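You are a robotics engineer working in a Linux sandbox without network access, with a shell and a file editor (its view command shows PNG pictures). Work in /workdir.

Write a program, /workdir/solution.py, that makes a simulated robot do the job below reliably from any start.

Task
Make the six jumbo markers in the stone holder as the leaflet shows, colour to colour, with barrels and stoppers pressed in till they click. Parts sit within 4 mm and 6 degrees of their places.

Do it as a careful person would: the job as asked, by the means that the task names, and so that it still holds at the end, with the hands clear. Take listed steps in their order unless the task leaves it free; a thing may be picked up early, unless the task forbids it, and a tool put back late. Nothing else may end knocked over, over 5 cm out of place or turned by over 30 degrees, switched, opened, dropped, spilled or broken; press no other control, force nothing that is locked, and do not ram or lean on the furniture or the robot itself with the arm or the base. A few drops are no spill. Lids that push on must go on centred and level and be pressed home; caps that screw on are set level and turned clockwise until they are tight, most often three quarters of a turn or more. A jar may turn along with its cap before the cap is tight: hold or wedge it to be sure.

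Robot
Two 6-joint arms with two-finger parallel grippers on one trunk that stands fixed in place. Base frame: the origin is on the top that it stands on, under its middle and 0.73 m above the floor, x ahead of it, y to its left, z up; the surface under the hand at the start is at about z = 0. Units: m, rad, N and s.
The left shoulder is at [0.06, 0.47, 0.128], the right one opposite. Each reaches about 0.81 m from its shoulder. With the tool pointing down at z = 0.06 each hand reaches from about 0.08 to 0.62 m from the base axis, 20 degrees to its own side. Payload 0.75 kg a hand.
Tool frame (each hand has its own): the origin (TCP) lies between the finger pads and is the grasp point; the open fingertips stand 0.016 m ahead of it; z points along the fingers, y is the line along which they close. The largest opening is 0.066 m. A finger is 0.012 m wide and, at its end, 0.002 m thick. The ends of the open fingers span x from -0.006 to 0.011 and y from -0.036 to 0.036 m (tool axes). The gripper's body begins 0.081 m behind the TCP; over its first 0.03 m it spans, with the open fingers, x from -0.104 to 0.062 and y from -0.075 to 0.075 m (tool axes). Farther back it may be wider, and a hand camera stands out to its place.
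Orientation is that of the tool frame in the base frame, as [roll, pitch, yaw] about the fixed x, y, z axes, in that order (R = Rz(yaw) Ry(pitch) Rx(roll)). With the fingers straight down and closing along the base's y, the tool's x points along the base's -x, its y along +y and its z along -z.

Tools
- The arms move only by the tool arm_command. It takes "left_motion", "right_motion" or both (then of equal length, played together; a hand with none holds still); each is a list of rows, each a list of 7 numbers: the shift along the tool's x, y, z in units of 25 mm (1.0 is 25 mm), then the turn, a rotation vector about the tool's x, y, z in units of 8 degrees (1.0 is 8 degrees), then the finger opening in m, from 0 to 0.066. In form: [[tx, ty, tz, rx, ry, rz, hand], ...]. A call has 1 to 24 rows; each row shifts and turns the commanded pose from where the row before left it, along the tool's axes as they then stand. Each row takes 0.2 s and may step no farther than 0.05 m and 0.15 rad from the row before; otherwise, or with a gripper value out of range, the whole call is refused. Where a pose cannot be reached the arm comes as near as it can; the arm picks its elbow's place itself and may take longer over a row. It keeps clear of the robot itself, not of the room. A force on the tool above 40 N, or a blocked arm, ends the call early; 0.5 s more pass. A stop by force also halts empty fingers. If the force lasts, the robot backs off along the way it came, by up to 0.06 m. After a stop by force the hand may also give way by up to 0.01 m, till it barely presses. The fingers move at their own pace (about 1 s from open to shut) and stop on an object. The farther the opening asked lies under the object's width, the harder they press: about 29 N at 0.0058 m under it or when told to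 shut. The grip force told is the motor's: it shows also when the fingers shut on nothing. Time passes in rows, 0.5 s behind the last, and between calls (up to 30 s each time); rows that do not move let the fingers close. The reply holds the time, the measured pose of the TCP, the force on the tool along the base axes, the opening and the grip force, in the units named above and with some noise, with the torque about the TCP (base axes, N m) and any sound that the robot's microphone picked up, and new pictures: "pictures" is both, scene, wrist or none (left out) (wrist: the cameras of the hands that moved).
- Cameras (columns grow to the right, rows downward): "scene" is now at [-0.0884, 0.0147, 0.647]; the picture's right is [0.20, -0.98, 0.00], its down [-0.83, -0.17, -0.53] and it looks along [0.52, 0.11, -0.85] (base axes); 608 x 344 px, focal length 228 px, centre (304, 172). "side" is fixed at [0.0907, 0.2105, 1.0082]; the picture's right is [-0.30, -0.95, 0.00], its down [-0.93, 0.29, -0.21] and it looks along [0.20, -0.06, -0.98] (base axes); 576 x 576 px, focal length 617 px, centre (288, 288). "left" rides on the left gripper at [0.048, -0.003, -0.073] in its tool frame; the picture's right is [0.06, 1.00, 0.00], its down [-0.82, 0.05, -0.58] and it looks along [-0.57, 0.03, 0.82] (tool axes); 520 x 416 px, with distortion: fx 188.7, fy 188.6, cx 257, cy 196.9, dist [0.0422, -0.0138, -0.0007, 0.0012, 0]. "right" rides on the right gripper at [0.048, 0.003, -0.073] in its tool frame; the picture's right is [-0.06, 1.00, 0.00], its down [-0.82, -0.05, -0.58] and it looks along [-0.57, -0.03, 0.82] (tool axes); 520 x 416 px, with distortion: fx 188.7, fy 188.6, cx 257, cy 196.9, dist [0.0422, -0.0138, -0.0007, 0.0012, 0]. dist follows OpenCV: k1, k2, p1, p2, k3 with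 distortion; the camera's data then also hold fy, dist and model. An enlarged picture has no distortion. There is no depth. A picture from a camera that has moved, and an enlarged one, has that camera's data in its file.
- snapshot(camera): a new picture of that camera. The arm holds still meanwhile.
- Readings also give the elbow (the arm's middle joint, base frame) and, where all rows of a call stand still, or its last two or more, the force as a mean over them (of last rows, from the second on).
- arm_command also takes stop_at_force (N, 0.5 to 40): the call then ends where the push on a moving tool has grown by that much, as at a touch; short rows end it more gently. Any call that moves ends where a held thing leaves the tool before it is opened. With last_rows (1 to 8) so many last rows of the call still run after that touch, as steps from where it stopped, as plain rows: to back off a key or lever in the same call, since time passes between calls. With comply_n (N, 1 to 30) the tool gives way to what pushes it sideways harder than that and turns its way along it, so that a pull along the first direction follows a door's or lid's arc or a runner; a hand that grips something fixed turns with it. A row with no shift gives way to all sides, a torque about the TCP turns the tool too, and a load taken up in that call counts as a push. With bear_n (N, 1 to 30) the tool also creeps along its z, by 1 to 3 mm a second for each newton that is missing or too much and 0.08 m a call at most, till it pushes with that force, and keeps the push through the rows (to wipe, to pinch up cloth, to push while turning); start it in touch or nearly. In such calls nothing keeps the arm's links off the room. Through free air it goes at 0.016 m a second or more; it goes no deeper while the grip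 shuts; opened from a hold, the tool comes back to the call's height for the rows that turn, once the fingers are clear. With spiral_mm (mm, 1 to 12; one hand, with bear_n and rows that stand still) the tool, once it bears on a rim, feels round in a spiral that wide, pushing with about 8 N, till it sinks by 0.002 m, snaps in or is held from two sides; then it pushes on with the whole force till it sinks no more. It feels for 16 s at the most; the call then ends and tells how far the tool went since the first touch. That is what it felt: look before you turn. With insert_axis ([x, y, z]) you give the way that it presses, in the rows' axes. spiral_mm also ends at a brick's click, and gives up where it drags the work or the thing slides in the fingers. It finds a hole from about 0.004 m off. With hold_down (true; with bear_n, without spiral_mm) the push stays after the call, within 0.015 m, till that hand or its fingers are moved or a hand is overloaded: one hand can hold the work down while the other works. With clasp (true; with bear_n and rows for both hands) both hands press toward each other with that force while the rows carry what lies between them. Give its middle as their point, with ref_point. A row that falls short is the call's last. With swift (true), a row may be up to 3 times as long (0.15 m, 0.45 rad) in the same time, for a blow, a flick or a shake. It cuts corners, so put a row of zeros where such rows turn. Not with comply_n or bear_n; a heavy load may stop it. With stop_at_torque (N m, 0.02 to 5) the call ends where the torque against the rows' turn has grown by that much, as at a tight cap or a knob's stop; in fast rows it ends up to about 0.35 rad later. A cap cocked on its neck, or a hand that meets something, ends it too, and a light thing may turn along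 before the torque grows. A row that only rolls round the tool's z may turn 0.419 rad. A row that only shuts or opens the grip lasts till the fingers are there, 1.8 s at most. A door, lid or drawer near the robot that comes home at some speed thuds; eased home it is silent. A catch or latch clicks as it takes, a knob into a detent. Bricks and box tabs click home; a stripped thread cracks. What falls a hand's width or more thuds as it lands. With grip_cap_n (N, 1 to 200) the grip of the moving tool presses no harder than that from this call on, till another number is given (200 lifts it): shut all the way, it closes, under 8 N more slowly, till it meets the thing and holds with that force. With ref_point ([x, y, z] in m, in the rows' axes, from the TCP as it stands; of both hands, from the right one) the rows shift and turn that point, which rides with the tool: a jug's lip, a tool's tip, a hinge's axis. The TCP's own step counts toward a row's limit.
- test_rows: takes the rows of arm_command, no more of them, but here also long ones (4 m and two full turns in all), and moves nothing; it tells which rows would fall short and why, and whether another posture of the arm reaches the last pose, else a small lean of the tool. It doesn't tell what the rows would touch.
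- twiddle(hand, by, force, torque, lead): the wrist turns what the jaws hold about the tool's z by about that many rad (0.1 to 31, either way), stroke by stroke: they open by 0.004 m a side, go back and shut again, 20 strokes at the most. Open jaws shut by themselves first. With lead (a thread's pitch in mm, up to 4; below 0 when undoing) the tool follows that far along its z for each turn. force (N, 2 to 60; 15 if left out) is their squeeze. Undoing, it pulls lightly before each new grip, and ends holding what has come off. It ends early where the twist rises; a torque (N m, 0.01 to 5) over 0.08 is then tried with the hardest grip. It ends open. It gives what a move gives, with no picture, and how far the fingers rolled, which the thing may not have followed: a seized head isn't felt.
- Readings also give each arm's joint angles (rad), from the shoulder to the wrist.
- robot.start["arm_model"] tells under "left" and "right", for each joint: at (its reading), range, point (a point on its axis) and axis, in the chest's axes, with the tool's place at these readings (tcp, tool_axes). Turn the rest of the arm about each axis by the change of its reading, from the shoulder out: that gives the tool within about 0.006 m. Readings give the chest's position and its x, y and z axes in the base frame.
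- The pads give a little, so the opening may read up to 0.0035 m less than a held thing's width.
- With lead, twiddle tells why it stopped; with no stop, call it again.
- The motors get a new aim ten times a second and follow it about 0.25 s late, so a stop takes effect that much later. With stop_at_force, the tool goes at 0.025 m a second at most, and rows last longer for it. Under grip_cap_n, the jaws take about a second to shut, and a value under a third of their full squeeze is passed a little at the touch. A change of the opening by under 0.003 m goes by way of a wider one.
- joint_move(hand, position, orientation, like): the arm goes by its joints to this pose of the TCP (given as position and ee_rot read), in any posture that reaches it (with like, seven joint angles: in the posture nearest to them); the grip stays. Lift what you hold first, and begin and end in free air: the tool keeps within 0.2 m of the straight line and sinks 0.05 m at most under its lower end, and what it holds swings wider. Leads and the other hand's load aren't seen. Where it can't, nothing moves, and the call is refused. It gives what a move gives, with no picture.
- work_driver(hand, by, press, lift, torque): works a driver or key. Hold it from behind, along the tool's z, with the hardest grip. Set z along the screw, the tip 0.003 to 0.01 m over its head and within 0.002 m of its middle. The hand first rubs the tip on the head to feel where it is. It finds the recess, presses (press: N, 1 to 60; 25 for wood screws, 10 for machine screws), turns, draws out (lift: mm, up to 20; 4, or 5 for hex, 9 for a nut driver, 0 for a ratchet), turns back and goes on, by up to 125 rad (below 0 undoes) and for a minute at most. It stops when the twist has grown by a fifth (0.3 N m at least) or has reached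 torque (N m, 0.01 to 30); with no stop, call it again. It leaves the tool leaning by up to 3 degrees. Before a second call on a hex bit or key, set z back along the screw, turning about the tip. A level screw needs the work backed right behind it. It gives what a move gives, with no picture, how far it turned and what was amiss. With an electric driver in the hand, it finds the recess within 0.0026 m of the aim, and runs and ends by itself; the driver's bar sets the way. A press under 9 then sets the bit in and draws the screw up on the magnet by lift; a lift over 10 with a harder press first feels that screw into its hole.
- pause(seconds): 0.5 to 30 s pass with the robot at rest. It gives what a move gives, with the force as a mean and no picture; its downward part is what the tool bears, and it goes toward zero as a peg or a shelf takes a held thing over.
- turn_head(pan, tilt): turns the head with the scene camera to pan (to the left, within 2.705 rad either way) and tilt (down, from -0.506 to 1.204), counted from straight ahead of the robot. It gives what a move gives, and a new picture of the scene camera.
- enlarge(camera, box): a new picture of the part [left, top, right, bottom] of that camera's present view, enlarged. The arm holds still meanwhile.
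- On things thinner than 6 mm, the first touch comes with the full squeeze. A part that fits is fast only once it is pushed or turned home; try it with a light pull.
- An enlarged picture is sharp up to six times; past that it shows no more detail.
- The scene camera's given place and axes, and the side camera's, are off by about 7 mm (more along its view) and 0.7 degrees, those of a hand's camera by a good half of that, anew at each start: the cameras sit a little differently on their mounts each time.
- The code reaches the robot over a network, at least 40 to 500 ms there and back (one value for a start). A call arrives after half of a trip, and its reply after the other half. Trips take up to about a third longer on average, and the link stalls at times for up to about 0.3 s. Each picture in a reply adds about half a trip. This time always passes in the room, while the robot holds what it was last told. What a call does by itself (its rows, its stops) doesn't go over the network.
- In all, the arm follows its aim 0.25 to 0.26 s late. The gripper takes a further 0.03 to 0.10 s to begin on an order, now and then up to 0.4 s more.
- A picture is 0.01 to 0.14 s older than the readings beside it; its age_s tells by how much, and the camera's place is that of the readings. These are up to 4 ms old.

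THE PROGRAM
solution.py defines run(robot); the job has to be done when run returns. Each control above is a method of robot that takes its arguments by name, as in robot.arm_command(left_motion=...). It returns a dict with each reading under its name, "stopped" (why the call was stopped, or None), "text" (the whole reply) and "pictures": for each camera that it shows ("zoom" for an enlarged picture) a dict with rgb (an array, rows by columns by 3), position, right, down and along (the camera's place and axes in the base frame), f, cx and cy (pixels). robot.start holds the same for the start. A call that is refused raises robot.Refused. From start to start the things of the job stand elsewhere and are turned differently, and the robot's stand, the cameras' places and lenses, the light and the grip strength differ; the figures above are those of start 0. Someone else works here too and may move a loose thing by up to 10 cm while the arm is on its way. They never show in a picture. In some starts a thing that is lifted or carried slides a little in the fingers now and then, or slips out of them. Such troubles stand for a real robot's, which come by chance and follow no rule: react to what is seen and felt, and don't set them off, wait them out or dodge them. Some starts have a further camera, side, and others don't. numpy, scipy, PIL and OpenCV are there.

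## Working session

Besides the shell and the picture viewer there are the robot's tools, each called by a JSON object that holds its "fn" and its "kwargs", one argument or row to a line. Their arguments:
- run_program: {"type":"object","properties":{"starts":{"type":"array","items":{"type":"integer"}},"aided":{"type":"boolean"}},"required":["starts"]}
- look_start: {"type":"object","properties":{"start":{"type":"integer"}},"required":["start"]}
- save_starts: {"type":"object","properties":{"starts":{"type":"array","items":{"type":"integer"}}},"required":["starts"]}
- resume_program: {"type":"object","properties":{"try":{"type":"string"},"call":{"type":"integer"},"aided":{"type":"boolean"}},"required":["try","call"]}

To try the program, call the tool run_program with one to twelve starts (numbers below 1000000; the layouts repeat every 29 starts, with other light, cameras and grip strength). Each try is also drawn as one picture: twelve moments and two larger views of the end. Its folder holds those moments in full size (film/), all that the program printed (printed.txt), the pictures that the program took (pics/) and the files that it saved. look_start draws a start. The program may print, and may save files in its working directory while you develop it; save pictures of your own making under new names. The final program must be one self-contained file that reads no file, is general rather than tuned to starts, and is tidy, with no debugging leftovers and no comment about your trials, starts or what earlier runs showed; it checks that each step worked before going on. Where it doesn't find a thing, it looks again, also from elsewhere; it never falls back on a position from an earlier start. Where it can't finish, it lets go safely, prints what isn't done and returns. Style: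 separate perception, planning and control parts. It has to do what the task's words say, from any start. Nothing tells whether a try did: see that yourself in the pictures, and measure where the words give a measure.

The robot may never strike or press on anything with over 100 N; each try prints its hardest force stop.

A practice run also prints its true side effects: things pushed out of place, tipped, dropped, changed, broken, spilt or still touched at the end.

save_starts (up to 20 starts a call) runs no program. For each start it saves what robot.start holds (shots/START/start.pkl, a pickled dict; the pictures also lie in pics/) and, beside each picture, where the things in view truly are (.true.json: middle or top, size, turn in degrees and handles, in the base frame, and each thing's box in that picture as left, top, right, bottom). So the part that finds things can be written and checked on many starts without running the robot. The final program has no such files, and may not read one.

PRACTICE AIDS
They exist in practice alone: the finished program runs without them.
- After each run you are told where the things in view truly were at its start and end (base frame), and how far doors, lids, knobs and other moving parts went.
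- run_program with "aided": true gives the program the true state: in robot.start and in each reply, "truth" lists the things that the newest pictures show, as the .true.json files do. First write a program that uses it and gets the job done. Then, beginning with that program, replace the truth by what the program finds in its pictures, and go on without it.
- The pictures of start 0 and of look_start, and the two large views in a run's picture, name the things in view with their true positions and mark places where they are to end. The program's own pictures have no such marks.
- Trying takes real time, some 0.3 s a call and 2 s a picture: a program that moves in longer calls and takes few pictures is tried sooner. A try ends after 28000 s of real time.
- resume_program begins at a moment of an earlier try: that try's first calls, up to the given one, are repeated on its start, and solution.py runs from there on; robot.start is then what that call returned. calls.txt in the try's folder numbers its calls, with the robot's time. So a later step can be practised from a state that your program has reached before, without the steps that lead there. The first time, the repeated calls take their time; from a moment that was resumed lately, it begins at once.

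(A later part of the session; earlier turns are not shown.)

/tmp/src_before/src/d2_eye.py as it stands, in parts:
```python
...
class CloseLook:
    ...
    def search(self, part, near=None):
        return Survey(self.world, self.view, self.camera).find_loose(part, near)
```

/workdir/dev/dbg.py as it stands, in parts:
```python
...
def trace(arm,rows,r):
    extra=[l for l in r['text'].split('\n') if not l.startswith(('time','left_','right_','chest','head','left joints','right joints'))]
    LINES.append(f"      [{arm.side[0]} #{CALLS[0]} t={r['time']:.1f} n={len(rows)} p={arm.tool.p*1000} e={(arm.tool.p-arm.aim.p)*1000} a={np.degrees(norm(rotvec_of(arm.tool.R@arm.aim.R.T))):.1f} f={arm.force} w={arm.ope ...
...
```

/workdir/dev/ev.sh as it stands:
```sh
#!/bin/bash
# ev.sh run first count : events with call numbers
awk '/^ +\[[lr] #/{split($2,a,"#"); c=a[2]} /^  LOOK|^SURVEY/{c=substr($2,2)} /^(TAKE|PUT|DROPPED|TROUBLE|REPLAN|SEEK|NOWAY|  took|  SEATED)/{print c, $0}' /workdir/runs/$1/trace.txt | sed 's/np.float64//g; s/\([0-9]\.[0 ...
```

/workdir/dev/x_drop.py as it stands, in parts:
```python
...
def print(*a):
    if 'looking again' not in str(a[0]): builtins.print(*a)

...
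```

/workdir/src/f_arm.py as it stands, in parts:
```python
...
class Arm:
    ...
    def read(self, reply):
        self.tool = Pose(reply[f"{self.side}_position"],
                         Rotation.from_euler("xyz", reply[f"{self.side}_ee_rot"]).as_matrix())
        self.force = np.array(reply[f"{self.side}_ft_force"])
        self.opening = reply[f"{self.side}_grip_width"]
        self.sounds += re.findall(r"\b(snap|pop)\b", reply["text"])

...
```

```bash
cd /workdir; cat > dev/win.sh <<'EOF'
#!/bin/bash
# win.sh run first last : trace between two call numbers
awk -v a=$2 -v b=$3 '/^ +\[[lr] #/{split($2,x,"#"); c=x[2]+0} /^  LOOK|^SURVEY/{c=substr($2,2)+0} c>=a && c<=b' /workdir/runs/$1/trace.txt | grep -v "   loose" | sed 's/np.float64//g; s/  */ /g; s/ t=[0-9.]*//; s/stops so far.*//' | cut -c1-${4:-150}
EOF
chmod +x dev/win.sh; dev/ev.sh 030_start3018 600 24; dev/ev.sh 030_start3012 820 16
```

```text
601 SEATED purple ink core [105.2 -0.78 140.17] [-0. -0. 1.]
608 TAKE red stopper left 0.2 [ 0.38 -0.05 0.02] [-0. -0. 1.]
623 took red stopper [-1.86 -0.66 8.22] 26.09 [-0.44 -0.01 -0.9 ]
623 PUT red stopper left 0.0 final
668 SEATED red stopper [-101.54 -1.95 152.43] [ 0.02 -0.01 1. ]
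668 TAKE red stopper left 0.0 [0.18 0.16 0.15] [-0. -0.02 1. ]
684 took red stopper [-2.47 0.22 7.05] 25.70 [-0.43 0.01 -0.9 ]
688 PUT red stopper left 0.2 final
740 SEATED red stopper [-101.72 1.79 152.49] [0.01 0.02 1. ]
740 TAKE red stopper left 0.0 [0.18 0.16 0.15] [ 0.02 -0.01 1. ]
755 took red stopper [-2.09 -0.33 8.76] 25.29 [-0.43 0.01 -0.9 ]
759 PUT red stopper left 0.0 final
776 REPLAN put feeler 0.0
799 SEATED red stopper [-102.99 0.91 151.78] [-0. 0.01 1. ]
799 TAKE orange stopper right 2.6 [ 0.33 -0.17 0.02] [0. 0. 1.]
817 took orange stopper [-5.58 0.91 7.06] 26.81 [-0.45 -0. -0.89]
821 PUT orange stopper right 3.2 final
847 SEATED orange stopper [-60.92 -1.53 152.34] [ 0.01 -0.01 1. ]
847 TAKE yellow stopper left 0.1 [ 0.34 -0.03 0.02] [-0. 0. 1.]
865 took yellow stopper [-2.95 1.18 6.39] 25.71 [-0.43 0. -0.9 ]
865 PUT yellow stopper left 1.2 final
889 SEATED yellow stopper [-18.32 -0.55 152.49] [ 0.03 -0. 1. ]
889 TAKE green stopper right 0.3 [ 0.47 -0.31 0.02] [0. 0. 1.]
906 took green stopper [-1.52 1.05 7.95] 25.59 [-0.43 -0.01 -0.9 ]
828 took green stopper [-11.15 -0.06 9.78] 89.84 [-1. -0.01 -0. ]
828 PUT green stopper right 0.7 [0.24 0.02 0.01]
849 TAKE green stopper left 2.8 [0.24 0.02 0.01] [-0.71 0.71 0. ]
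870 took green stopper [-6.91 3.52 10.38] 48.65 [-0.75 -0. -0.66]
870 PUT green stopper left 2.7 final
923 SEATED green stopper [ 18.94 2.06 153.09] [-0.01 0.01 1. ]
923 TAKE green stopper left 0.0 [0.32 0.16 0.15] [0. 0.01 1. ]
939 took green stopper [-1.2 -0.19 8.47] 26.83 [-0.45 -0.02 -0.89]
943 PUT green stopper left 0.1 final
965 SEATED green stopper [ 20.8 -0.24 152.27] [-0.01 0. 1. ]
965 TAKE blue stopper right 1.3 [ 0.5 -0.19 0.02] [-0. -0. 1.]
983 took blue stopper [-3.52 -0.45 7.96] 33.61 [-0.55 -0. -0.83]
983 PUT blue stopper right 1.2 final
1013 SEATED blue stopper [ 63.79 0.46 152.03] [ 0.02 -0. 1. ]
1013 TAKE purple stopper left 0.3 [0.19 0.1 0.02] [0. 0. 1.]
1030 took purple stopper [-1.69 -0.61 8.35] 17.67 [-0.3 -0.01 -0.95]
```

```bash
cd /workdir; dev/win.sh 030_start3018 634 690 125
```

```text
 LOOK #634 left span 0.006
 held kept red stopper 39 0.8 [-1.01 0.16 5.08] 28.82 [ 9.11 -0.26 23.47]
 locate holder 322 0.89 [ 0.92 0.07 -0.22] [-0.16 0. 0.32] 1
 offset left [-6.72 -3.85 3.29] [ 1.84 -0.54 -2.04]
 measure red barrel 133 0.96 [ 0.25 -0.08 -0.07] [0.01 0.01 1. ]
 [l #635 n=1 p=[188.4 166.6 168.3] e=[-0.15 0.3 4.98] a=0.7 f=[ 0.3 -0.5 2.7] w=17.6] 
 [l #636 n=1 p=[187.7 166.2 166.6] e=[0.26 0.43 5.28] a=0.6 f=[0.8 0.6 2.8] w=17.6] 
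 lowered 0 [-0.5 -0.24 -1.02]
 depth -2.5 push 0.5 tip [0.51 0.25 2.52] top [0.44 0.26 2.52]
 [l #637 n=1 p=[187.7 166.3 163.8] e=[0.53 0.66 5.48] a=0.6 f=[0.1 0.4 3. ] w=17.6] 
 depth 0.3 push 0.7 tip [ 0.49 0.28 -0.28] top [ 0.43 0.34 -0.28]
 [l #638 n=1 p=[187.5 166.1 160.7] e=[0.6 0.63 5.38] a=0.6 f=[ 0. -0.2 2.9] w=17.6] 
 depth 3.4 push 0.6 tip [ 0.27 0.13 -3.38] top [ 0.23 0.16 -3.38]
 [l #639 n=1 p=[186.9 166.7 158.2] e=[0.17 1.32 5.88] a=0.6 f=[ 0.6 -1.1 2.7] w=17.6] 
 depth 5.9 push 0.4 tip [-0.33 0.73 -5.88] top [-0.37 0.76 -5.88]
 [l #640 n=1 p=[187.5 164.7 157.1] e=[ 0.64 -0.27 7.78] a=1.0 f=[-0.6 -0.2 7.1] w=17.6] 
 depth 7.0 push 4.8 tip [ 0.36 -1.5 -6.97] top [ 0.25 -1.29 -6.97]
 [l #641 n=1 p=[187.4 163.9 156.7] e=[ 0.91 -2.27 10.33] a=1.9 f=[ 0.1 -0.3 8.9] w=17.6] 
 depth 7.4 push 6.6 tip [ 0.3 -2.54 -7.35] top [ 0.16 -2.15 -7.36]
 [l #642 n=1 p=[187.2 163.9 156.6] e=[ 1.02 -4.37 13.12] a=2.7 f=[ 0.5 -2.1 12.4] w=17.6] 
 depth 7.5 push 10.1 tip [ 0.19 -2.5 -7.45] top [-0.02 -2.14 -7.46]
 [l #643 n=1 p=[186.9 164.1 156.5] e=[ 0.92 -6.28 15.87] a=3.4 f=[-0.4 -1.2 16.6] w=17.6] 
 depth 7.6 push 14.3 tip [-0.17 -2.27 -7.56] top [-0.34 -1.93 -7.56]
 [l #644 n=1 p=[186.8 164.5 156.5] e=[ 0.71 -7.82 18.71] a=4.0 f=[-0.9 2. 18.3] w=17.6] 
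 depth 7.6 push 16.0 tip [-0.3 -1.8 -7.56] top [-0.44 -1.52 -7.56]
 [l #645 n=1 p=[186.8 164.7 156.5] e=[ 0.5 -9.16 21.57] a=4.4 f=[-0.6 -0.7 22.2] w=17.6] 
 depth 7.6 push 19.9 tip [-0.32 -1.55 -7.56] top [-0.45 -1.31 -7.57]
 [l #646 n=1 p=[186.8 165.3 156.4] e=[ 0.28 -9.91 24.34] a=4.8 f=[-2.4 1.8 23.6] w=17.6] 
 depth 7.7 push 21.3 tip [-0.35 -0.87 -7.67] top [-0.45 -0.69 -7.67]
 [l #647 n=1 p=[186.9 165.3 156.4] e=[ 0.13 -10.66 27.24] a=5.1 f=[-3. 3.1 26.2] w=17.6] 
 depth 7.7 push 23.9 tip [-0.21 -0.85 -7.67] top [-0.34 -0.68 -7.67]
 [l #648 n=6 p=[186.7 164.6 156.6] e=[-0.03 -0.78 6.08] a=1.1 f=[-1.4 1.3 5.2] w=17.6] 
 depth 7.5 push 2.9 tip [-0.42 -1.65 -7.46] top [-0.55 -1.41 -7.47]
 [l #649 n=1 p=[186.8 164.2 156.6] e=[-0.27 -2.52 9.08] a=1.2 f=[ 0.6 -1.1 8.6] w=17.6] 
 depth 7.5 push 6.3 tip [-0.3 -2.1 -7.46] top [-0.44 -1.82 -7.46]
 [l #650 n=1 p=[186.7 164.3 156.5] e=[-0.62 -4.15 11.96] a=2.0 f=[-0.4 -4.3 11.6] w=17.6] 
 depth 7.6 push 9.3 tip [-0.33 -2.32 -7.54] top [-0.53 -1.79 -7.55]
 [l #651 n=1 p=[186.9 164.7 156.4] e=[-0.69 -5.62 14.76] a=2.8 f=[-2.2 1.2 14.2] w=17.6] 
 depth 7.7 push 11.9 tip [-0.26 -2.06 -7.63] top [-0.36 -1.42 -7.65]
 [l #652 n=1 p=[187.1 164.9 156.4] e=[-0.62 -7.06 17.59] a=3.6 f=[ 0.2 0. 16.3] w=17.6] 
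 depth 7.7 push 14.0 tip [ 0.1 -1.79 -7.63] top [-0.12 -1.2 -7.64]
 [l #653 n=1 p=[187.2 165. 156.7] e=[-0.39 -8.41 20.72] a=4.3 f=[-2.3 1.9 18. ] w=17.6] 
 depth 7.4 push 15.7 tip [ 0.19 -1.7 -7.33] top [-0.02 -1.1 -7.34]
 [l #654 n=1 p=[186.8 165.5 156.7] e=[-0.62 -9.34 23.53] a=4.8 f=[-2.6 4.6 21.5] w=17.6] 
 depth 7.4 push 19.2 tip [-0.24 -1.06 -7.34] top [-0.43 -0.57 -7.35]
 [l #655 n=1 p=[186.9 165.5 156.7] e=[ -0.72 -10.21 26.38] a=5.4 f=[-3.1 1.9 25.5] w=17.6] 
 depth 7.4 push 23.2 tip [-0.14 -1.06 -7.34] top [-0.33 -0.57 -7.35]
 [l #656 n=6 p=[186.4 165.7 156.7] e=[-0.33 0.32 6.08] a=1.2 f=[0.3 2. 5.1] w=17.6] 
 depth 7.4 push 2.8 tip [-0.7 -0.6 -7.36] top [-0.84 -0.32 -7.36]
 [l #657 n=1 p=[186.2 164.8 156.8] e=[-1.13 -0.96 9.18] a=1.5 f=[-0.7 -1.3 8.6] w=17.6] 
 depth 7.3 push 6.3 tip [-0.85 -1.62 -7.25] top [-1.03 -1.24 -7.26]
 [l #658 n=1 p=[186.9 163.6 156.5] e=[-1.18 -3.44 11.85] a=2.2 f=[-2.3 -0.2 12.4] w=17.6] 
 depth 7.6 push 10.1 tip [-0.13 -3.08 -7.54] top [-0.33 -2.5 -7.55]
 [l #659 n=1 p=[187.2 163.8 156.4] e=[-0.96 -5.78 14.65] a=2.9 f=[ 0. -3.4 14.1] w=17.6] 
 depth 7.7 push 11.8 tip [ 0.1 -2.91 -7.64] top [-0.05 -2.31 -7.65]
 [l #660 n=1 p=[187.3 164.5 156.8] e=[-0.69 -7.48 17.92] a=3.5 f=[ 0.5 -2.6 18.3] w=17.6] 
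 depth 7.3 push 16.0 tip [ 0.34 -2.15 -7.23] top [ 0.09 -1.59 -7.25]
 [l #661 n=1 p=[187.3 164.8 156.6] e=[-0.36 -8.96 20.57] a=4.0 f=[-1.7 0.5 21.9] w=17.6] 
 depth 7.5 push 19.6 tip [ 0.28 -1.81 -7.44] top [ 0.08 -1.28 -7.45]
 [l #662 n=1 p=[187.2 164.9 156.7] e=[ -0.21 -10.37 23.53] a=4.6 f=[-1.6 -0.1 22. ] w=17.6] 
 depth 7.4 push 19.7 tip [ 0.18 -1.71 -7.34] top [-0.02 -1.18 -7.35]
 [l #663 n=1 p=[187.2 165. 156.6] e=[ -0.04 -11.72 26.28] a=5.1 f=[-1.7 -0.9 23.6] w=17.6] 
 depth 7.5 push 21.3 tip [ 0.18 -1.61 -7.44] top [-0.02 -1.08 -7.45]
 [l #664 n=1 p=[187.2 165. 156.6] e=[ 0.12 -13.1 29.11] a=5.5 f=[-3. -0.4 29.6] w=17.6] 
 depth 7.5 push 27.3 tip [ 0.19 -1.55 -7.44] top [-0.02 -1.07 -7.45]
 [l #665 n=7 p=[186.3 166. 157. ] e=[-0.43 0.62 6.48] a=1.1 f=[0.3 2.5 3.6] w=17.6] 
 [l #666 n=1 p=[187.2 166.2 155.7] e=[0.47 0.82 5.18] a=0.9 f=[0.6 0.3 0.9] w=33.8] 
 [l #667 n=1 p=[185.3 168.4 187.8] e=[-1.43 3.02 -5.49] a=0.7 f=[-0.1 -1.6 -2.7] w=33.8] 
 LOOK #668 left span 0.006
 locate holder 521 0.86 [-0.74 0.06 1.24] [-0.23 -0. -0.05] 1
 offset left [-7.53 -3.99 4.8 ] [ 1.94 -0.76 -2.04]
 measure red stopper 39 0.89 [-2.04 -3.54 0.09] [-0. -0.02 1. ]
 SEATED red stopper [-101.54 -1.95 152.43] [ 0.02 -0.01 1. ]
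CLICKS red stopper False
TAKE red stopper left 0.0 [0.18 0.16 0.15] [-0. -0.02 1. ]
 [l #669 n=1 p=[184.2 171.5 211. ] e=[-1.1 3.1 -5.99] a=0.6 f=[ 0.9 -0.6 -3.5] w=33.8] 
 [l #670 n=4 p=[181.8 175.3 217. ] e=[-2.88 3.12 0.16] a=0.5 f=[-1.9 3.1 -3.1] w=33.8] 
 LOOK #671 left span 0.016
 locate holder 427 0.67 [0.84 2.46 0.11] [-0.19 0. -0.31] 1
 offset left [-7.71 -3.68 3.46] [ 2.03 -1.53 -1.62]
 measure red stopper 37 0.9 [-0.47 1.14 0.03] [-0.01 -0.01 1. ]
 [l #672 n=1 p=[184. 170.2 217.5] e=[-1.56 5.17 0.51] a=0.5 f=[-1.9 3.4 -2.7] w=33.8] 
 [l #673 n=1 p=[184.9 167. 202.9] e=[-0.66 1.97 5.96] a=0.8 f=[0.9 0.3 3.2] w=33.8] 
 LOOK #674 left span 0.006
 locate holder 416 0.66 [ 0.18 -0.02 0.02] [ 0.01 -0.08 0.13] 1
 offset left [-7.31 -3.64 3.5 ] [ 1.9 -1.53 -1.7 ]
 measure red stopper 40 0.93 [0.04 0.13 0.08] [-0. -0.01 1. ]
 [l #675 n=1 p=[184.6 164.4 185.6] e=[-1.16 0.98 6.75] a=0.9 f=[ 0.1 -0.2 3.4] w=33.8] 
 [l #676 n=1 p=[184.7 164.7 175.9] e=[-1.35 0.91 5.64] a=0.9 f=[-1.1 -0.3 2.4] w=33.8] 
 [l #677 n=1 p=[185.8 164.1 172.4] e=[-0.5 0.08 5.4 ] a=0.9 f=[0.1 0.4 2.2] w=33.8] 
 [l #678 n=1 p=[185.4 165. 169.8] e=[-0.36 0.03 4.8 ] a=0.7 f=[-0.1 -1.6 2.7] w=33.8] 
 lowered 0 [-0.19 0.12 0.19]
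 LOOK #679 left span 0.006
 locate holder 360 0.65 [0.24 0.33 0.09] [-0.01 -0.04 0.25] 1
 offset left [-6.74 -3.22 3.62] [ 1.76 -1.54 -1.92]
 measure red stopper 41 0.82 [ 0.36 -0.63 0.05] [ 0. -0.01 1. ]
 [l #680 n=1 p=[185.6 164.7 164. ] e=[0.23 0.56 5.63] a=0.9 f=[ 0.8 -0.2 2.5] w=33.8] 
 [l #681 n=1 p=[185.3 164.3 161.8] e=[0.25 0.46 6.87] a=0.9 f=[ 0.7 -0.6 2.3] w=33.8] 
 [l #682 n=1 p=[185.6 163.5 159.1] e=[ 0.73 -0.24 6.41] a=0.9 f=[0.1 0.1 3.8] w=33.8] 
 [l #683 n=1 p=[184.5 164.4 156.3] e=[-0.05 0.36 5.61] a=0.8 f=[1.4 0. 2.8] w=33.8] 
 lowered 0 [ 0.46 -0.32 1.44]
 [l #684 n=1 p=[184.7 164.1 156.2] e=[0.15 0.06 5.51] a=1.0 f=[0.6 0.4 4. ] w=17.6] 
 took red stopper [-2.47 0.22 7.05] 25.701489446203365 [-0.43 0.01 -0.9 ]
 [l #685 n=1 p=[184.3 164.9 161.8] e=[-1.38 3.64 -2.89] a=0.4 f=[ 0. 1.3 -3.2] w=17.6] 
 [l #686 n=1 p=[184.1 163. 172.1] e=[-1.86 2.3 -4.59] a=0.5 f=[ 0.5 -0.6 -3.4] w=17.6] 
 [l #687 n=1 p=[183.6 164.5 184.8] e=[-2.78 3.03 -3.89] a=0.6 f=[-0.1 -0.6 -3.9] w=17.6] 
 [l #688 n=1 p=[185.9 163.4 196.4] e=[-1.25 2.21 -4.29] a=0.6 f=[-0.1 -1.5 -3.4] w=17.6] 
PUT red stopper left 0.2 final
 [l #689 n=1 p=[185.4 165.5 210.7] e=[-0.5 2.1 -3.68] a=0.6 f=[ 0.2 -1.1 -3.3] w=17.6] 
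 [l #690 n=2 p=[179.1 196.9 215.4] e=[-0.46 0.21 0.92] a=0.5 f=[ 2. -3.7 2.7] w=17.6] 
```

```bash
cd /workdir; cat dev/x_blind.py; grep -c "CLICKS.*False" runs/0[23]*/trace.txt | grep -v ":0"; for r in runs/023_start1044 runs/023_start1045 runs/023_start1046; do echo $r; grep -A60 "CLICKS.*False" $r/trace.txt | grep -A7 "took" | sed 's/np.float64//g; s/  */ /g; s/ t=[0-9.]*//' | cut -c1-120 | head -18; done
```

```text
# dev hook: blocks and racked parts that the head misses; clicks that do not come at the first press
import random
B=dict()
_update=Survey.update
def update(self,blocks,held):
    w=self.world; B['n']+=1
    if B['n']<=B['views']:
        blind=[b for b in blocks if b.name==B['block']]
        missed=_update(self,[b for b in blocks if b not in blind],held)+blind
        for p in w.parts.values():
            if w.racks.get(p.shape) in blind: p.put(None)
    else: missed=_update(self,blocks,held)
    for p in w.parts.values():
        if p.name in B['unseen'] and not p.fitted and p.block is not w.holder: p.put(None)
    return missed
Survey.update=update
_seek=Job.seek
def seek(self,part):
    _seek(self,part)
    if part.name in B['unseen']: B['unseen'].remove(part.name)
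Job.seek=seek
_click=Hand.click_in
def click_in(self,start,seat):
    if self.held.name in B['noclick']:
        B['noclick'].remove(self.held.name); note('NOCLICK'); return self.insert(start,seat)
    return _click(self,start,seat)
Hand.click_in=click_in
_run2=run
def run(robot):
    r=random.Random(int(abs(robot.start['left_position'][0])*1e5+abs(robot.start['right_position'][1])*1e8))
    B.update(n=0,views=1,block=r.choice(['holder','core rack','barrel rack']),
      unseen=[f'{c} {s.name}' for s in (BARREL,CORE) for c in r.sample(COLOURS,1)],
      noclick=[f'{c} {s.name}' for s,k in ((BARREL,2),(STOPPER,4)) for c in r.sample(COLOURS,k)])
    print(B,'side' in robot.start['pictures'])
    _run2(robot)
runs/023_start1044/trace.txt:5
runs/023_start1045/trace.txt:4
runs/023_start1046/trace.txt:4
runs/024_start1047/trace.txt:1
runs/024_start1054/trace.txt:1
runs/024_start1056/trace.txt:1
runs/025_start2014/trace.txt:2
runs/025_start2022/trace.txt:1
runs/025_start2023/trace.txt:1
runs/026_start2013/trace.txt:2
runs/027_start2025/trace.txt:1
runs/027_start2032/trace.txt:1
runs/027_start2039/trace.txt:48
runs/028_start2044/trace.txt:1
runs/030_start3012/trace.txt:1
runs/030_start3018/trace.txt:2
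runs/030_start3021/trace.txt:1
runs/023_start1044
 took red stopper [-2.26 0.79 6.97] 25.915565525414227 [-0.44 -0.01 -0.9 ]
 [l #859 n=1 p=[285.5 254.5 166.9] e=[-0.12 1.59 -2.4 ] a=0.3 f=[-2.6 2. -2.5] w=17.7] 
 [l #860 n=1 p=[285.3 254.6 175.5] e=[ 0.1 1.55 -5.8 ] a=0.6 f=[ 0.2 -1.9 -4.1] w=17.7] 
 [l #861 n=1 p=[285.4 255. 187.2] e=[ 0.48 1.88 -6.1 ] a=0.7 f=[ 0.9 -0.2 -3.4] w=17.7] 
 [l #862 n=1 p=[285.7 254. 199. ] e=[ 1.13 1.09 -6.3 ] a=0.7 f=[ 0.2 -0.1 -4.4] w=17.7] 
PUT red stopper left 0.0 final
 [l #863 n=1 p=[286.4 254.7 209.9] e=[ 0.7 0.7 -4.87] a=0.5 f=[ 0.1 -0.1 -3. ] w=17.7] 
 [l #864 n=2 p=[267.6 273.6 214.9] e=[ 2.65 -1.77 0.07] a=0.3 f=[ 2.3 -3.2 1.9] w=17.7] 
--
 took orange stopper [-1.81 0.61 6.7 ] 17.90521725842634 [-0.31 0. -0.95]
 [l #936 n=1 p=[286.2 211.8 167.5] e=[ 0.69 1.71 -1.63] a=0.2 f=[-2. 2.7 -2.6] w=17.6] 
 [l #937 n=1 p=[286.1 211.8 175.6] e=[ 1.01 1.36 -5.53] a=0.5 f=[ 0. -0.5 -2.9] w=17.6] 
 [l #938 n=1 p=[285.8 212.3 186.9] e=[ 1.06 1.51 -6.23] a=0.7 f=[ 1. -0.8 -3.4] w=17.6] 
 [l #939 n=1 p=[285.9 211.7 198.5] e=[ 1.3 0.91 -6.63] a=0.7 f=[ 1. -0.8 -2.8] w=17.6] 
PUT orange stopper left 0.2 final
 [l #940 n=1 p=[287.8 213.4 210.5] e=[ 1.9 1.7 -5.11] a=0.4 f=[-0.3 0.8 -3.5] w=17.6] 
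 [l #941 n=2 p=[281.6 230.5 214.5] e=[ 3.29 -1.04 -1.15] a=0.4 f=[ 3.4 -3.1 2. ] w=17.6] 
--
runs/023_start1045
 took orange stopper [-0.88 1.14 7.43] 17.92542675106962 [-0.31 0. -0.95]
 [l #859 n=1 p=[306.2 118.6 172.4] e=[-0.37 -0.75 0.41] a=0.3 f=[-3.3 3.7 -1.8] w=17.6] 
 [l #860 n=1 p=[305.2 119.5 178. ] e=[-0.67 -1.18 -5.99] a=0.6 f=[-0.4 1. -4.1] w=17.6] 
 [l #861 n=1 p=[305.7 119.5 187.2] e=[-0.17 -1.88 -8.79] a=1.0 f=[-0.3 -1.2 -3.6] w=17.6] 
 [l #862 n=1 p=[305.4 121.1 197.8] e=[ -0.12 -0.98 -10.19] a=1.1 f=[ 1.2 -1. -4.1] w=17.6] 
PUT orange stopper left 0.2 final
 [l #863 n=1 p=[306.3 121.3 213.6] e=[ 0.9 0.2 -6.65] a=0.4 f=[-0.3 0.3 -3.8] w=17.6] 
 [l #864 n=2 p=[298.7 135.4 215.9] e=[ 2.98 -2.29 -4.4 ] a=0.4 f=[ 3.8 -5.5 1.5] w=17.6] 
--
 took green stopper [-3.72 0.41 7.7 ] 33.82940934540431 [-0.56 -0. -0.83]
 [r #983 n=1 p=[312.5 41.3 162.4] e=[ 0.87 -3.53 -5.83] a=0.9 f=[-3.2 -6.5 -2.7] w=17.8] 
 [r #984 n=1 p=[312.6 41.8 170.7] e=[ 1.04 -2.54 -9.53] a=1.2 f=[-2. -2.9 -2.9] w=17.7] 
 [r #985 n=1 p=[312.5 41.6 177.5] e=[ 1.08 -1.9 -14.73] a=1.7 f=[-0.8 -1.5 -3.9] w=17.7] 
 [r #986 n=1 p=[312.5 41.3 186.8] e=[ 1.15 -1.5 -17.43] a=1.9 f=[ 1.1 0.8 -3. ] w=17.7] 
 [r #987 n=1 p=[312.6 41.9 199.3] e=[ 1.32 -0.41 -16.93] a=2.0 f=[ 0.8 1.7 -4.5] w=17.8] 
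PUT green stopper right 0.1 final
 [r #988 n=1 p=[312.9 40.1 205.9] e=[ 0.3 -1.8 -5.84] a=0.5 f=[-2.4 -6.2 -2.2] w=17.7] 
--
runs/023_start1046
 took red stopper [-2.02 -0.29 7.76] 25.752207983320776 [-0.43 0. -0.9 ]
 [l #721 n=1 p=[185.1 163.9 165.2] e=[ 0.12 3.61 -2.04] a=0.7 f=[ 0.2 2.1 -2.7] w=17.6] 
 [l #722 n=1 p=[184.9 163.9 175.1] e=[-0.01 3.68 -4.14] a=0.9 f=[ 0.3 -0.6 -3.8] w=17.6] 
 [l #723 n=1 p=[184.8 163.6 186.4] e=[-0.18 3.45 -4.84] a=0.9 f=[ 0.8 -0.7 -3.6] w=17.6] 
 [l #724 n=1 p=[184.3 163.1 198.8] e=[-0.82 2.81 -4.44] a=0.9 f=[ 0.4 -0.6 -3.8] w=17.7] 
PUT red stopper left 0.0 final
 [l #725 n=1 p=[183.8 165. 211.1] e=[-0.5 1.9 -4.39] a=0.6 f=[ 0.5 -0.6 -4.4] w=17.7] 
 [l #726 n=2 p=[182.6 194.7 217.5] e=[0.92 0.16 1.93] a=0.6 f=[ 2.5 -3.9 1.3] w=17.8] 
--
 took orange stopper [-2.57 0.34 5.69] 26.36074035545077 [-0.44 0. -0.9 ]
 [l #810 n=1 p=[195. 124.8 162. ] e=[-0.68 3.88 -1.74] a=0.4 f=[-0.4 1.4 -1.4] w=17.4] 
 [l #811 n=1 p=[194.2 125.2 171. ] e=[-1.62 4.35 -4.74] a=0.8 f=[-0.2 -1.2 -3.9] w=17.4] 
 [l #812 n=1 p=[194.9 123.3 181.6] e=[-1.62 2.8 -6.14] a=0.8 f=[ 0.5 -1. -3.8] w=17.4] 
 [l #813 n=1 p=[195. 124.4 193.5] e=[-1.73 2.92 -6.24] a=0.8 f=[ 0.1 -0.3 -4.7] w=17.4] 
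PUT orange stopper left 0.1 final
 [l #814 n=1 p=[195.3 126.6 205.8] e=[ 0.3 2.2 -6.52] a=0.8 f=[-0.2 -0.9 -4.4] w=17.4] 
 [l #815 n=3 p=[190.5 155. 211.9] e=[-0.6 0.03 -0.47] a=0.4 f=[ 1.8 -4.7 2.7] w=17.4] 
--
```

```bash
cd /workdir; cat > dev/retakes.py <<'EOF'
import re,sys,glob,numpy as np
pat=re.compile(r'\[([lr]) #(\d+) t=\S+ n=(\d+) p=\[([^\]]*)\] e=\[([^\]]*)\] a=\S+ f=\[([^\]]*)\]')
for d in sorted(sum((glob.glob(f'runs/{r}_*') for r in sys.argv[1:]),[])):
    if '027_start2039' in d: continue
    L=open(d+'/trace.txt').read().split('\n')
    for i,l in enumerate(L):
        if l.startswith('CLICKS') and l.endswith('False'):
            j=max(k for k in range(i) if L[k].startswith('PUT'))
            before=''.join(s[0] for x in L[j:i] for s in re.findall(r'snap|pop',x))
            k=next((k for k in range(i,len(L)) if L[k].startswith('  took')),None)
            if k is None: continue
            e=next(m for m in range(k,len(L)) if L[m].startswith(('PUT','TROUBLE')))
            f=[float(pat.search(x)[6].split()[2]) for x in L[k:e] if pat.search(x)]
            print(d[5:],pat.search(L[k-1])[2],l[7:-6],'before',before or '-',f,[s for x in L[k-3:e] for s in re.findall(r'snap|pop',x)])
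EOF
python3 dev/retakes.py 024 025 026 027 028 029 030; grep -h -o "heard: [a-z ,]*" runs/0[23]*/trace.txt | sed 's/ stops so far//' | sort | uniq -c
```

```text
024_start1047 865 red stopper [1, 1, 1, 1, 1, 1] before - [-0.9, -2.6, -4.1, -3.8] []
024_start1054 1412 purple stopper [2, 2, 2, 1, 2, 1] before - [-2.1, -3.2, -2.8, -2.9] []
024_start1056 1271 purple stopper [2, 2, 2, 1, 2, 1] before spspsp [-2.2, -3.2, -3.3, -3.3] []
025_start2014 787 green stopper [2, 2, 2, 1, 1, 1] before - [-2.9, -2.3, -3.9, -3.8] []
025_start2014 856 green stopper [2, 2, 2, 1, 1, 1] before - [-2.6, -2.9, -4.7, -4.3] []
025_start2022 873 blue stopper [2, 2, 2, 2, 1, 1] before - [-2.6, -2.7, -3.1, -3.3] []
025_start2023 972 orange stopper [2, 1, 1, 1, 1, 1] before - [-2.5, -2.6, -3.7, -2.8] []
026_start2013 781 yellow stopper [2, 2, 1, 1, 1, 1] before - [-1.8, -4.2, -3.7, -3.2] []
026_start2013 844 yellow stopper [2, 2, 1, 1, 1, 1] before - [-3.1, -2.6, -3.6, -3.6] []
027_start2025 1014 purple stopper [2, 2, 2, 2, 2, 1] before sp [-3.3, -3.8, -3.7, -4.9] []
027_start2032 799 green stopper [2, 2, 2, 1, 1, 1] before sp [-2.2, -3.2, -2.8, -3.7] []
028_start2044 1274 purple stopper before - [-3.8, -3.3, -3.2, -2.6] []
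030_start3012 939 green stopper before - [-2.0, -3.9, -3.6, -4.0] []
030_start3018 684 red stopper before - [-3.2, -3.4, -3.9, -3.4] []
030_start3018 755 red stopper before - [-2.8, -3.5, -4.5, -3.1] []
030_start3021 750 yellow stopper before spspsp [-2.5, -4.5, -4.7, -4.2] []
     67 heard: pop
   1131 heard: snap
     33 heard: thud
      1 heard: thud, thud
```

```bash
cd /workdir; cat > /tmp/a.py <<'EOF'
import re,glob,collections
C=collections.Counter()
for d in sorted(glob.glob('runs/0[123]*_*')):
    try: T=open(d+'/trace.txt').read()
    except: continue
    for seg in re.split(r'\n(?=PUT)',T)[1:]:
        ev=[(m[1],m[2]) for m in re.finditer(r'#(\d+) [^\n]*heard: ((?:snap|pop)[a-z, ]*?)(?: stops.*)?$',seg,re.M)]
        s='|'.join(e[1].strip() for e in ev)
        kind=seg.split()[2]
        C[kind,s]+=1
        if s and not re.fullmatch(r'snap(\|pop\|snap)*(\|pop)?',s): print(d,seg[:30].split('\n')[0],ev)
for k,v in sorted(C.items()): print(k,v)
EOF
python3 /tmp/a.py
```

```text
runs/027_start2039 PUT orange barrel left 0.6 fin [('136', 'pop')]
('barrel', '') 118
('barrel', 'pop') 1
('barrel', 'snap') 734
('barrel', 'snap|pop') 46
('ink', '') 847
('stopper', '') 170
('stopper', 'snap') 679
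('stopper', 'snap|pop') 5
('stopper', 'snap|pop|snap') 7
('stopper', 'snap|pop|snap|pop|snap') 5
('stopper', 'snap|pop|snap|pop|snap|pop') 2
('stopper', 'snap|pop|snap|pop|snap|pop|snap|pop') 1
```

```bash
cd /workdir; dev/win.sh 027_start2039 112 137 140 | grep -v "held\|locate\|offset\|measure"
```

```text
 [l #112 n=2 p=[282.3 105.7 161.7] e=[ 0.08 -0.93 -8. ] a=1.2 f=[ 0.8 -1.2 -2.9] w=33.3] 
 LOOK #113 left span 0.006
 SEATED orange barrel [-62.32 -0.11 140.81] [ 0. -0. 1.]
CLICKS orange barrel [1, 0, 0, 0, 0, 0] False
TAKE orange barrel left 1.2 [0.28 0.1 0.14] [-0. -0. 1.]
 [l #114 n=2 p=[282.5 105.2 202.5] e=[ 0.2 -0.5 -6.43] a=0.6 f=[ 0.2 1. -1.8] w=33.3] 
 [l #115 n=2 p=[279.8 99.3 203. ] e=[ 1.38 -1.81 -5.92] a=0.8 f=[ 3.8 -7.9 1.2] w=33.3] 
 LOOK #116 left span 0.016
 [l #117 n=1 p=[282.1 102.4 198.1] e=[ 0.38 -2.26 -4.87] a=1.0 f=[ 3.1 -8.2 1. ] w=33.3] 
 [l #118 n=1 p=[282.5 102.7 185. ] e=[ 0.78 -1.96 -3.33] a=0.7 f=[ 3.1 -6.8 0.9] w=33.3] 
 LOOK #119 left span 0.006
 [l #120 n=1 p=[281.3 104.1 171.5] e=[ 0.22 -2.47 -3.99] a=0.9 f=[ 3.6 -8.4 1.7] w=33.3] 
 [l #121 n=1 p=[280.9 105. 166.5] e=[-0.42 -1.9 -3.56] a=0.7 f=[ 2.8 -7.7 2. ] w=33.3] 
 [l #122 n=1 p=[280.5 105.7 163.7] e=[-1.27 -1.09 -3.69] a=0.7 f=[ 2.7 -7.2 0.9] w=33.3] 
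 [l #123 n=1 p=[282. 105.5 163.5] e=[-0.94 -0.47 -1.89] a=0.4 f=[ 1.1 -3.9 0.6] w=33.3] 
 [l #124 n=1 p=[282.4 105.1 163.5] e=[-0.43 -0.54 0.11] a=0.3 f=[ 1.6 -4.1 1. ] w=33.3] 
 [l #125 n=1 p=[282.9 104.5 163. ] e=[ 0.39 -1.04 1.61] a=0.3 f=[ 1.3 -3.6 1.4] w=33.3] 
 [l #126 n=1 p=[282.1 105.5 159.3] e=[ 0.64 -0.44 -0.09] a=0.3 f=[ 2.3 -4.7 2.3] w=33.3] 
 lowered 0 [-0.35 -0.61 2.35]
 LOOK #127 left span 0.006
 [l #128 n=1 p=[281.5 104.7 152.3] e=[ 0.37 -0.34 4.91] a=0.5 f=[ 1.4 -1.7 1.7] w=33.3] 
 [l #129 n=1 p=[281.4 104.3 145.5] e=[ 0.14 -0.61 6.26] a=0.9 f=[-1. 0.4 2.1] w=33.3] 
 [l #130 n=1 p=[281.5 104.7 140.9] e=[ 0.06 -0.3 6.07] a=0.7 f=[ 0.9 -0.4 3. ] w=33.3] 
 [l #131 n=1 p=[281.3 104.5 139. ] e=[-0.29 -0.37 6.17] a=0.7 f=[ 0.2 -0.1 1.6] w=33.3] 
 [l #132 n=1 p=[281.7 104. 137.7] e=[-0.13 -0.84 6.87] a=0.7 f=[-0.7 0.3 3.5] w=33.3] 
 lowered 0 [ 0.1 0.46 -0.22]
 [l #133 n=1 p=[281.6 104.5 136.2] e=[-0.23 -0.34 5.37] a=0.7 f=[ 0.3 -3.1 5.9] w=16.8] 
 took orange barrel [-5.4 -0.2 -4.42] 18.08021705171172 [-0.31 -0. -0.95]
 [l #134 n=1 p=[281.6 104. 140.5] e=[-1.79 1.72 -4.33] a=0.3 f=[-2.5 6.2 -9.7] w=16.8] 
 [l #135 n=1 p=[281.9 103.4 150.1] e=[-1.49 0.77 -6.73] a=0.8 f=[-1.3 2.2 -5.3] w=16.8] 
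 [l #136 n=1 p=[282.4 103. 159.9] e=[-0.78 -0.4 -8.93] a=1.0 f=[ 0.7 -1.4 -3.2] w=16.8] heard: pop
 [l #137 n=1 p=[282. 103.8 172.5] e=[-0.62 -0.65 -8.33] a=0.9 f=[ 0. -1.7 -4. ] w=16.8] 
PUT orange barrel left 0.6 final
```

```bash
cd /workdir; dev/win.sh 027_start2039 74 111 140 | grep -v "held\|locate\|offset\|measure\|depth"; dev/win.sh 027_start2039 150 190 140 | grep  "heard\|took"
```

```text
 [l #74 n=1 p=[187.5 376.1 130.4] e=[ 0.23 -0.38 1.15] a=0.7 f=[-0.5 1. 1.1] w=17.8] 
 took orange barrel [-5.16 0.13 -4.17] 17.73072467549718 [-0.3 -0.01 -0.95]
 [l #75 n=1 p=[188.5 374.7 139.6] e=[-1.19 -0. -3.65] a=0.6 f=[ 0.2 0.4 -4.4] w=17.8] 
 [l #76 n=1 p=[186.7 374.5 151.3] e=[-2.29 -1.18 -3.95] a=0.7 f=[ 0.6 -0.7 -3.1] w=17.8] 
 [l #77 n=1 p=[186.9 376.7 163.5] e=[-2.65 -0.1 -3.75] a=0.9 f=[ 0.6 -0.8 -2.8] w=17.8] 
PUT orange barrel left 0.6 final
 [l #78 n=5 p=[184.5 380. 287.5] e=[-2.4 3.3 -3.19] a=0.5 f=[-0.7 0.1 -4. ] w=17.8] 
 [l #79 n=45 p=[282.5 264.6 331.8] e=[ 12.6 178.18 41.01] a=68.0 f=[-2.5 3.1 -4.2] w=17.8] 
 [l #80 n=45 p=[268.8 87.2 292.8] e=[-1.1 0.78 2.01] a=0.5 f=[-3. 8.5 -4.9] w=17.8] 
 [l #81 n=3 p=[270.6 84.5 211.2] e=[ 0.7 -1.92 -4.59] a=0.9 f=[ 3.5 -8.4 1.8] w=17.8] 
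 LOOK #82 left span 0.016
 [l #83 n=2 p=[281.1 103. 206.3] e=[-0.88 -2.52 -4.86] a=0.9 f=[ 2.5 -7.5 2.2] w=17.8] 
 [l #84 n=1 p=[281.6 103.3 199.2] e=[-0.38 -2.22 -2.65] a=0.8 f=[ 2.7 -7.5 1.6] w=17.8] 
 LOOK #85 left span 0.006
 [l #86 n=1 p=[281.9 104.8 184.4] e=[-0.85 -1.9 -3.77] a=0.8 f=[ 2.4 -7.8 0.6] w=17.8] 
 [l #87 n=1 p=[282.5 104.3 181.4] e=[-0.63 -2.23 -1.24] a=0.6 f=[ 1.4 -5.9 1.5] w=17.8] 
 [l #88 n=1 p=[282.9 104.7 177.1] e=[-0.14 -2.19 -1.65] a=0.6 f=[ 2.7 -6. 1.8] w=17.8] 
 [l #89 n=1 p=[282.6 105.4 174.2] e=[-0.16 -1.66 -2.55] a=0.6 f=[ 2.1 -6. 0.8] w=17.8] 
 lowered 0 [-0.27 -0.37 0.13]
 LOOK #90 left span 0.006
 [l #91 n=1 p=[282.7 105.6 171.8] e=[ 0.89 -0.8 -1.54] a=0.5 f=[ 2.6 -5.3 0.2] w=17.8] 
 [l #92 n=1 p=[282.5 105.3 171. ] e=[ 1.88 -0.4 -0.25] a=0.4 f=[ 2.5 -3.8 1.2] w=17.8] 
 [l #93 n=1 p=[280.9 104.7 169.2] e=[ 1.33 -0.87 -0.05] a=0.4 f=[ 2.2 -4.4 0.9] w=17.8] 
 lowered 0 [ 0.34 0.53 -1.19]
 [l #94 n=1 p=[280.7 104.7 167.6] e=[ 0.96 -1.13 1.35] a=0.4 f=[ 2.2 -4.3 2.2] w=17.8] 
 [l #95 n=1 p=[280.8 104.7 164.9] e=[ 0.92 -1.42 1.65] a=0.3 f=[ 1.2 -4.1 1.5] w=17.8] 
 [l #96 n=1 p=[280.5 105.3 161.8] e=[ 0.42 -1.22 1.55] a=0.4 f=[ 1.2 -3.8 1.6] w=17.8] 
 [l #97 n=1 p=[280.4 105.6 157.6] e=[-0.1 -1.04 2.35] a=0.4 f=[ 0.7 -3. 2.5] w=17.8] 
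 [l #98 n=1 p=[280.4 105.7 153.9] e=[-0.66 -0.94 3.65] a=0.4 f=[ 0.9 -3.5 5.7] w=17.8] 
 [l #99 n=1 p=[280.7 105.3 152.1] e=[-1.52 -1.33 6.85] a=0.9 f=[-0.8 1.2 3.5] w=17.8] 
 [l #100 n=1 p=[281.3 105.3 148.5] e=[-1.45 -1.59 8.25] a=0.6 f=[-1.6 0.2 5.1] w=17.8] 
 [l #101 n=1 p=[282.1 105. 145.7] e=[-1.13 -2.28 10.46] a=1.3 f=[-1.1 -0.5 9.7] w=17.9] 
 [l #102 n=1 p=[282.2 105.6 142.1] e=[-0.72 -2.4 11.85] a=1.4 f=[-0.4 -0.5 10. ] w=17.8] 
 [l #103 n=1 p=[282.1 105.4 137.3] e=[-0.41 -2.7 12.05] a=1.5 f=[-1.4 1.7 9.2] w=17.8] 
 [l #104 n=1 p=[282.7 105.1 135.1] e=[ 0.49 -3.26 14.84] a=1.7 f=[-0.6 -2.1 16.4] w=17.9] 
 [l #105 n=1 p=[282.6 105.1 132.7] e=[ 1.31 -3.74 17.42] a=2.0 f=[-1. -1.3 17.6] w=17.9] 
 [l #106 n=1 p=[282.2 105. 128.7] e=[ 1.75 -4.32 18.39] a=2.2 f=[-1.6 0. 17.5] w=17.9] 
 [l #107 n=1 p=[282. 105.1 123.6] e=[ 1.94 -4.81 18.29] a=2.5 f=[-0.5 -1.1 17.8] w=17.8] 
 [l #108 n=4 p=[282.1 105.1 123.5] e=[-0.12 -1.53 6.75] a=0.8 f=[-0.7 -1.6 10.3] w=17.7] 
 [l #109 n=1 p=[282.1 105. 123.5] e=[-0.12 -1.63 6.75] a=0.8 f=[-0.5 -1. 9.1] w=17.7] 
 [l #110 n=1 p=[282.1 105. 123.5] e=[-0.12 -1.63 6.75] a=0.8 f=[-1.1 -1.6 8.2] w=17.7] 
 [l #111 n=1 p=[282.3 104.7 122.7] e=[ 0.08 -1.93 5.95] a=0.5 f=[-1.3 0.7 1.3] w=33.3] 
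 [l #162 n=1 p=[281.5 105.3 135.8] e=[-0.77 -3.68 14.05] a=1.9 f=[-0.9 -2.3 15.4] w=16.9] heard: snap
 took orange barrel [-5.79 0.45 -2.43] 18.318009874761625 [-0.31 0. -0.95]
 [l #186 n=1 p=[281.6 103.4 160.9] e=[-1.36 -0.61 -9.15] a=1.2 f=[ 0.2 -1.9 -3.2] w=16.8] heard: pop
```

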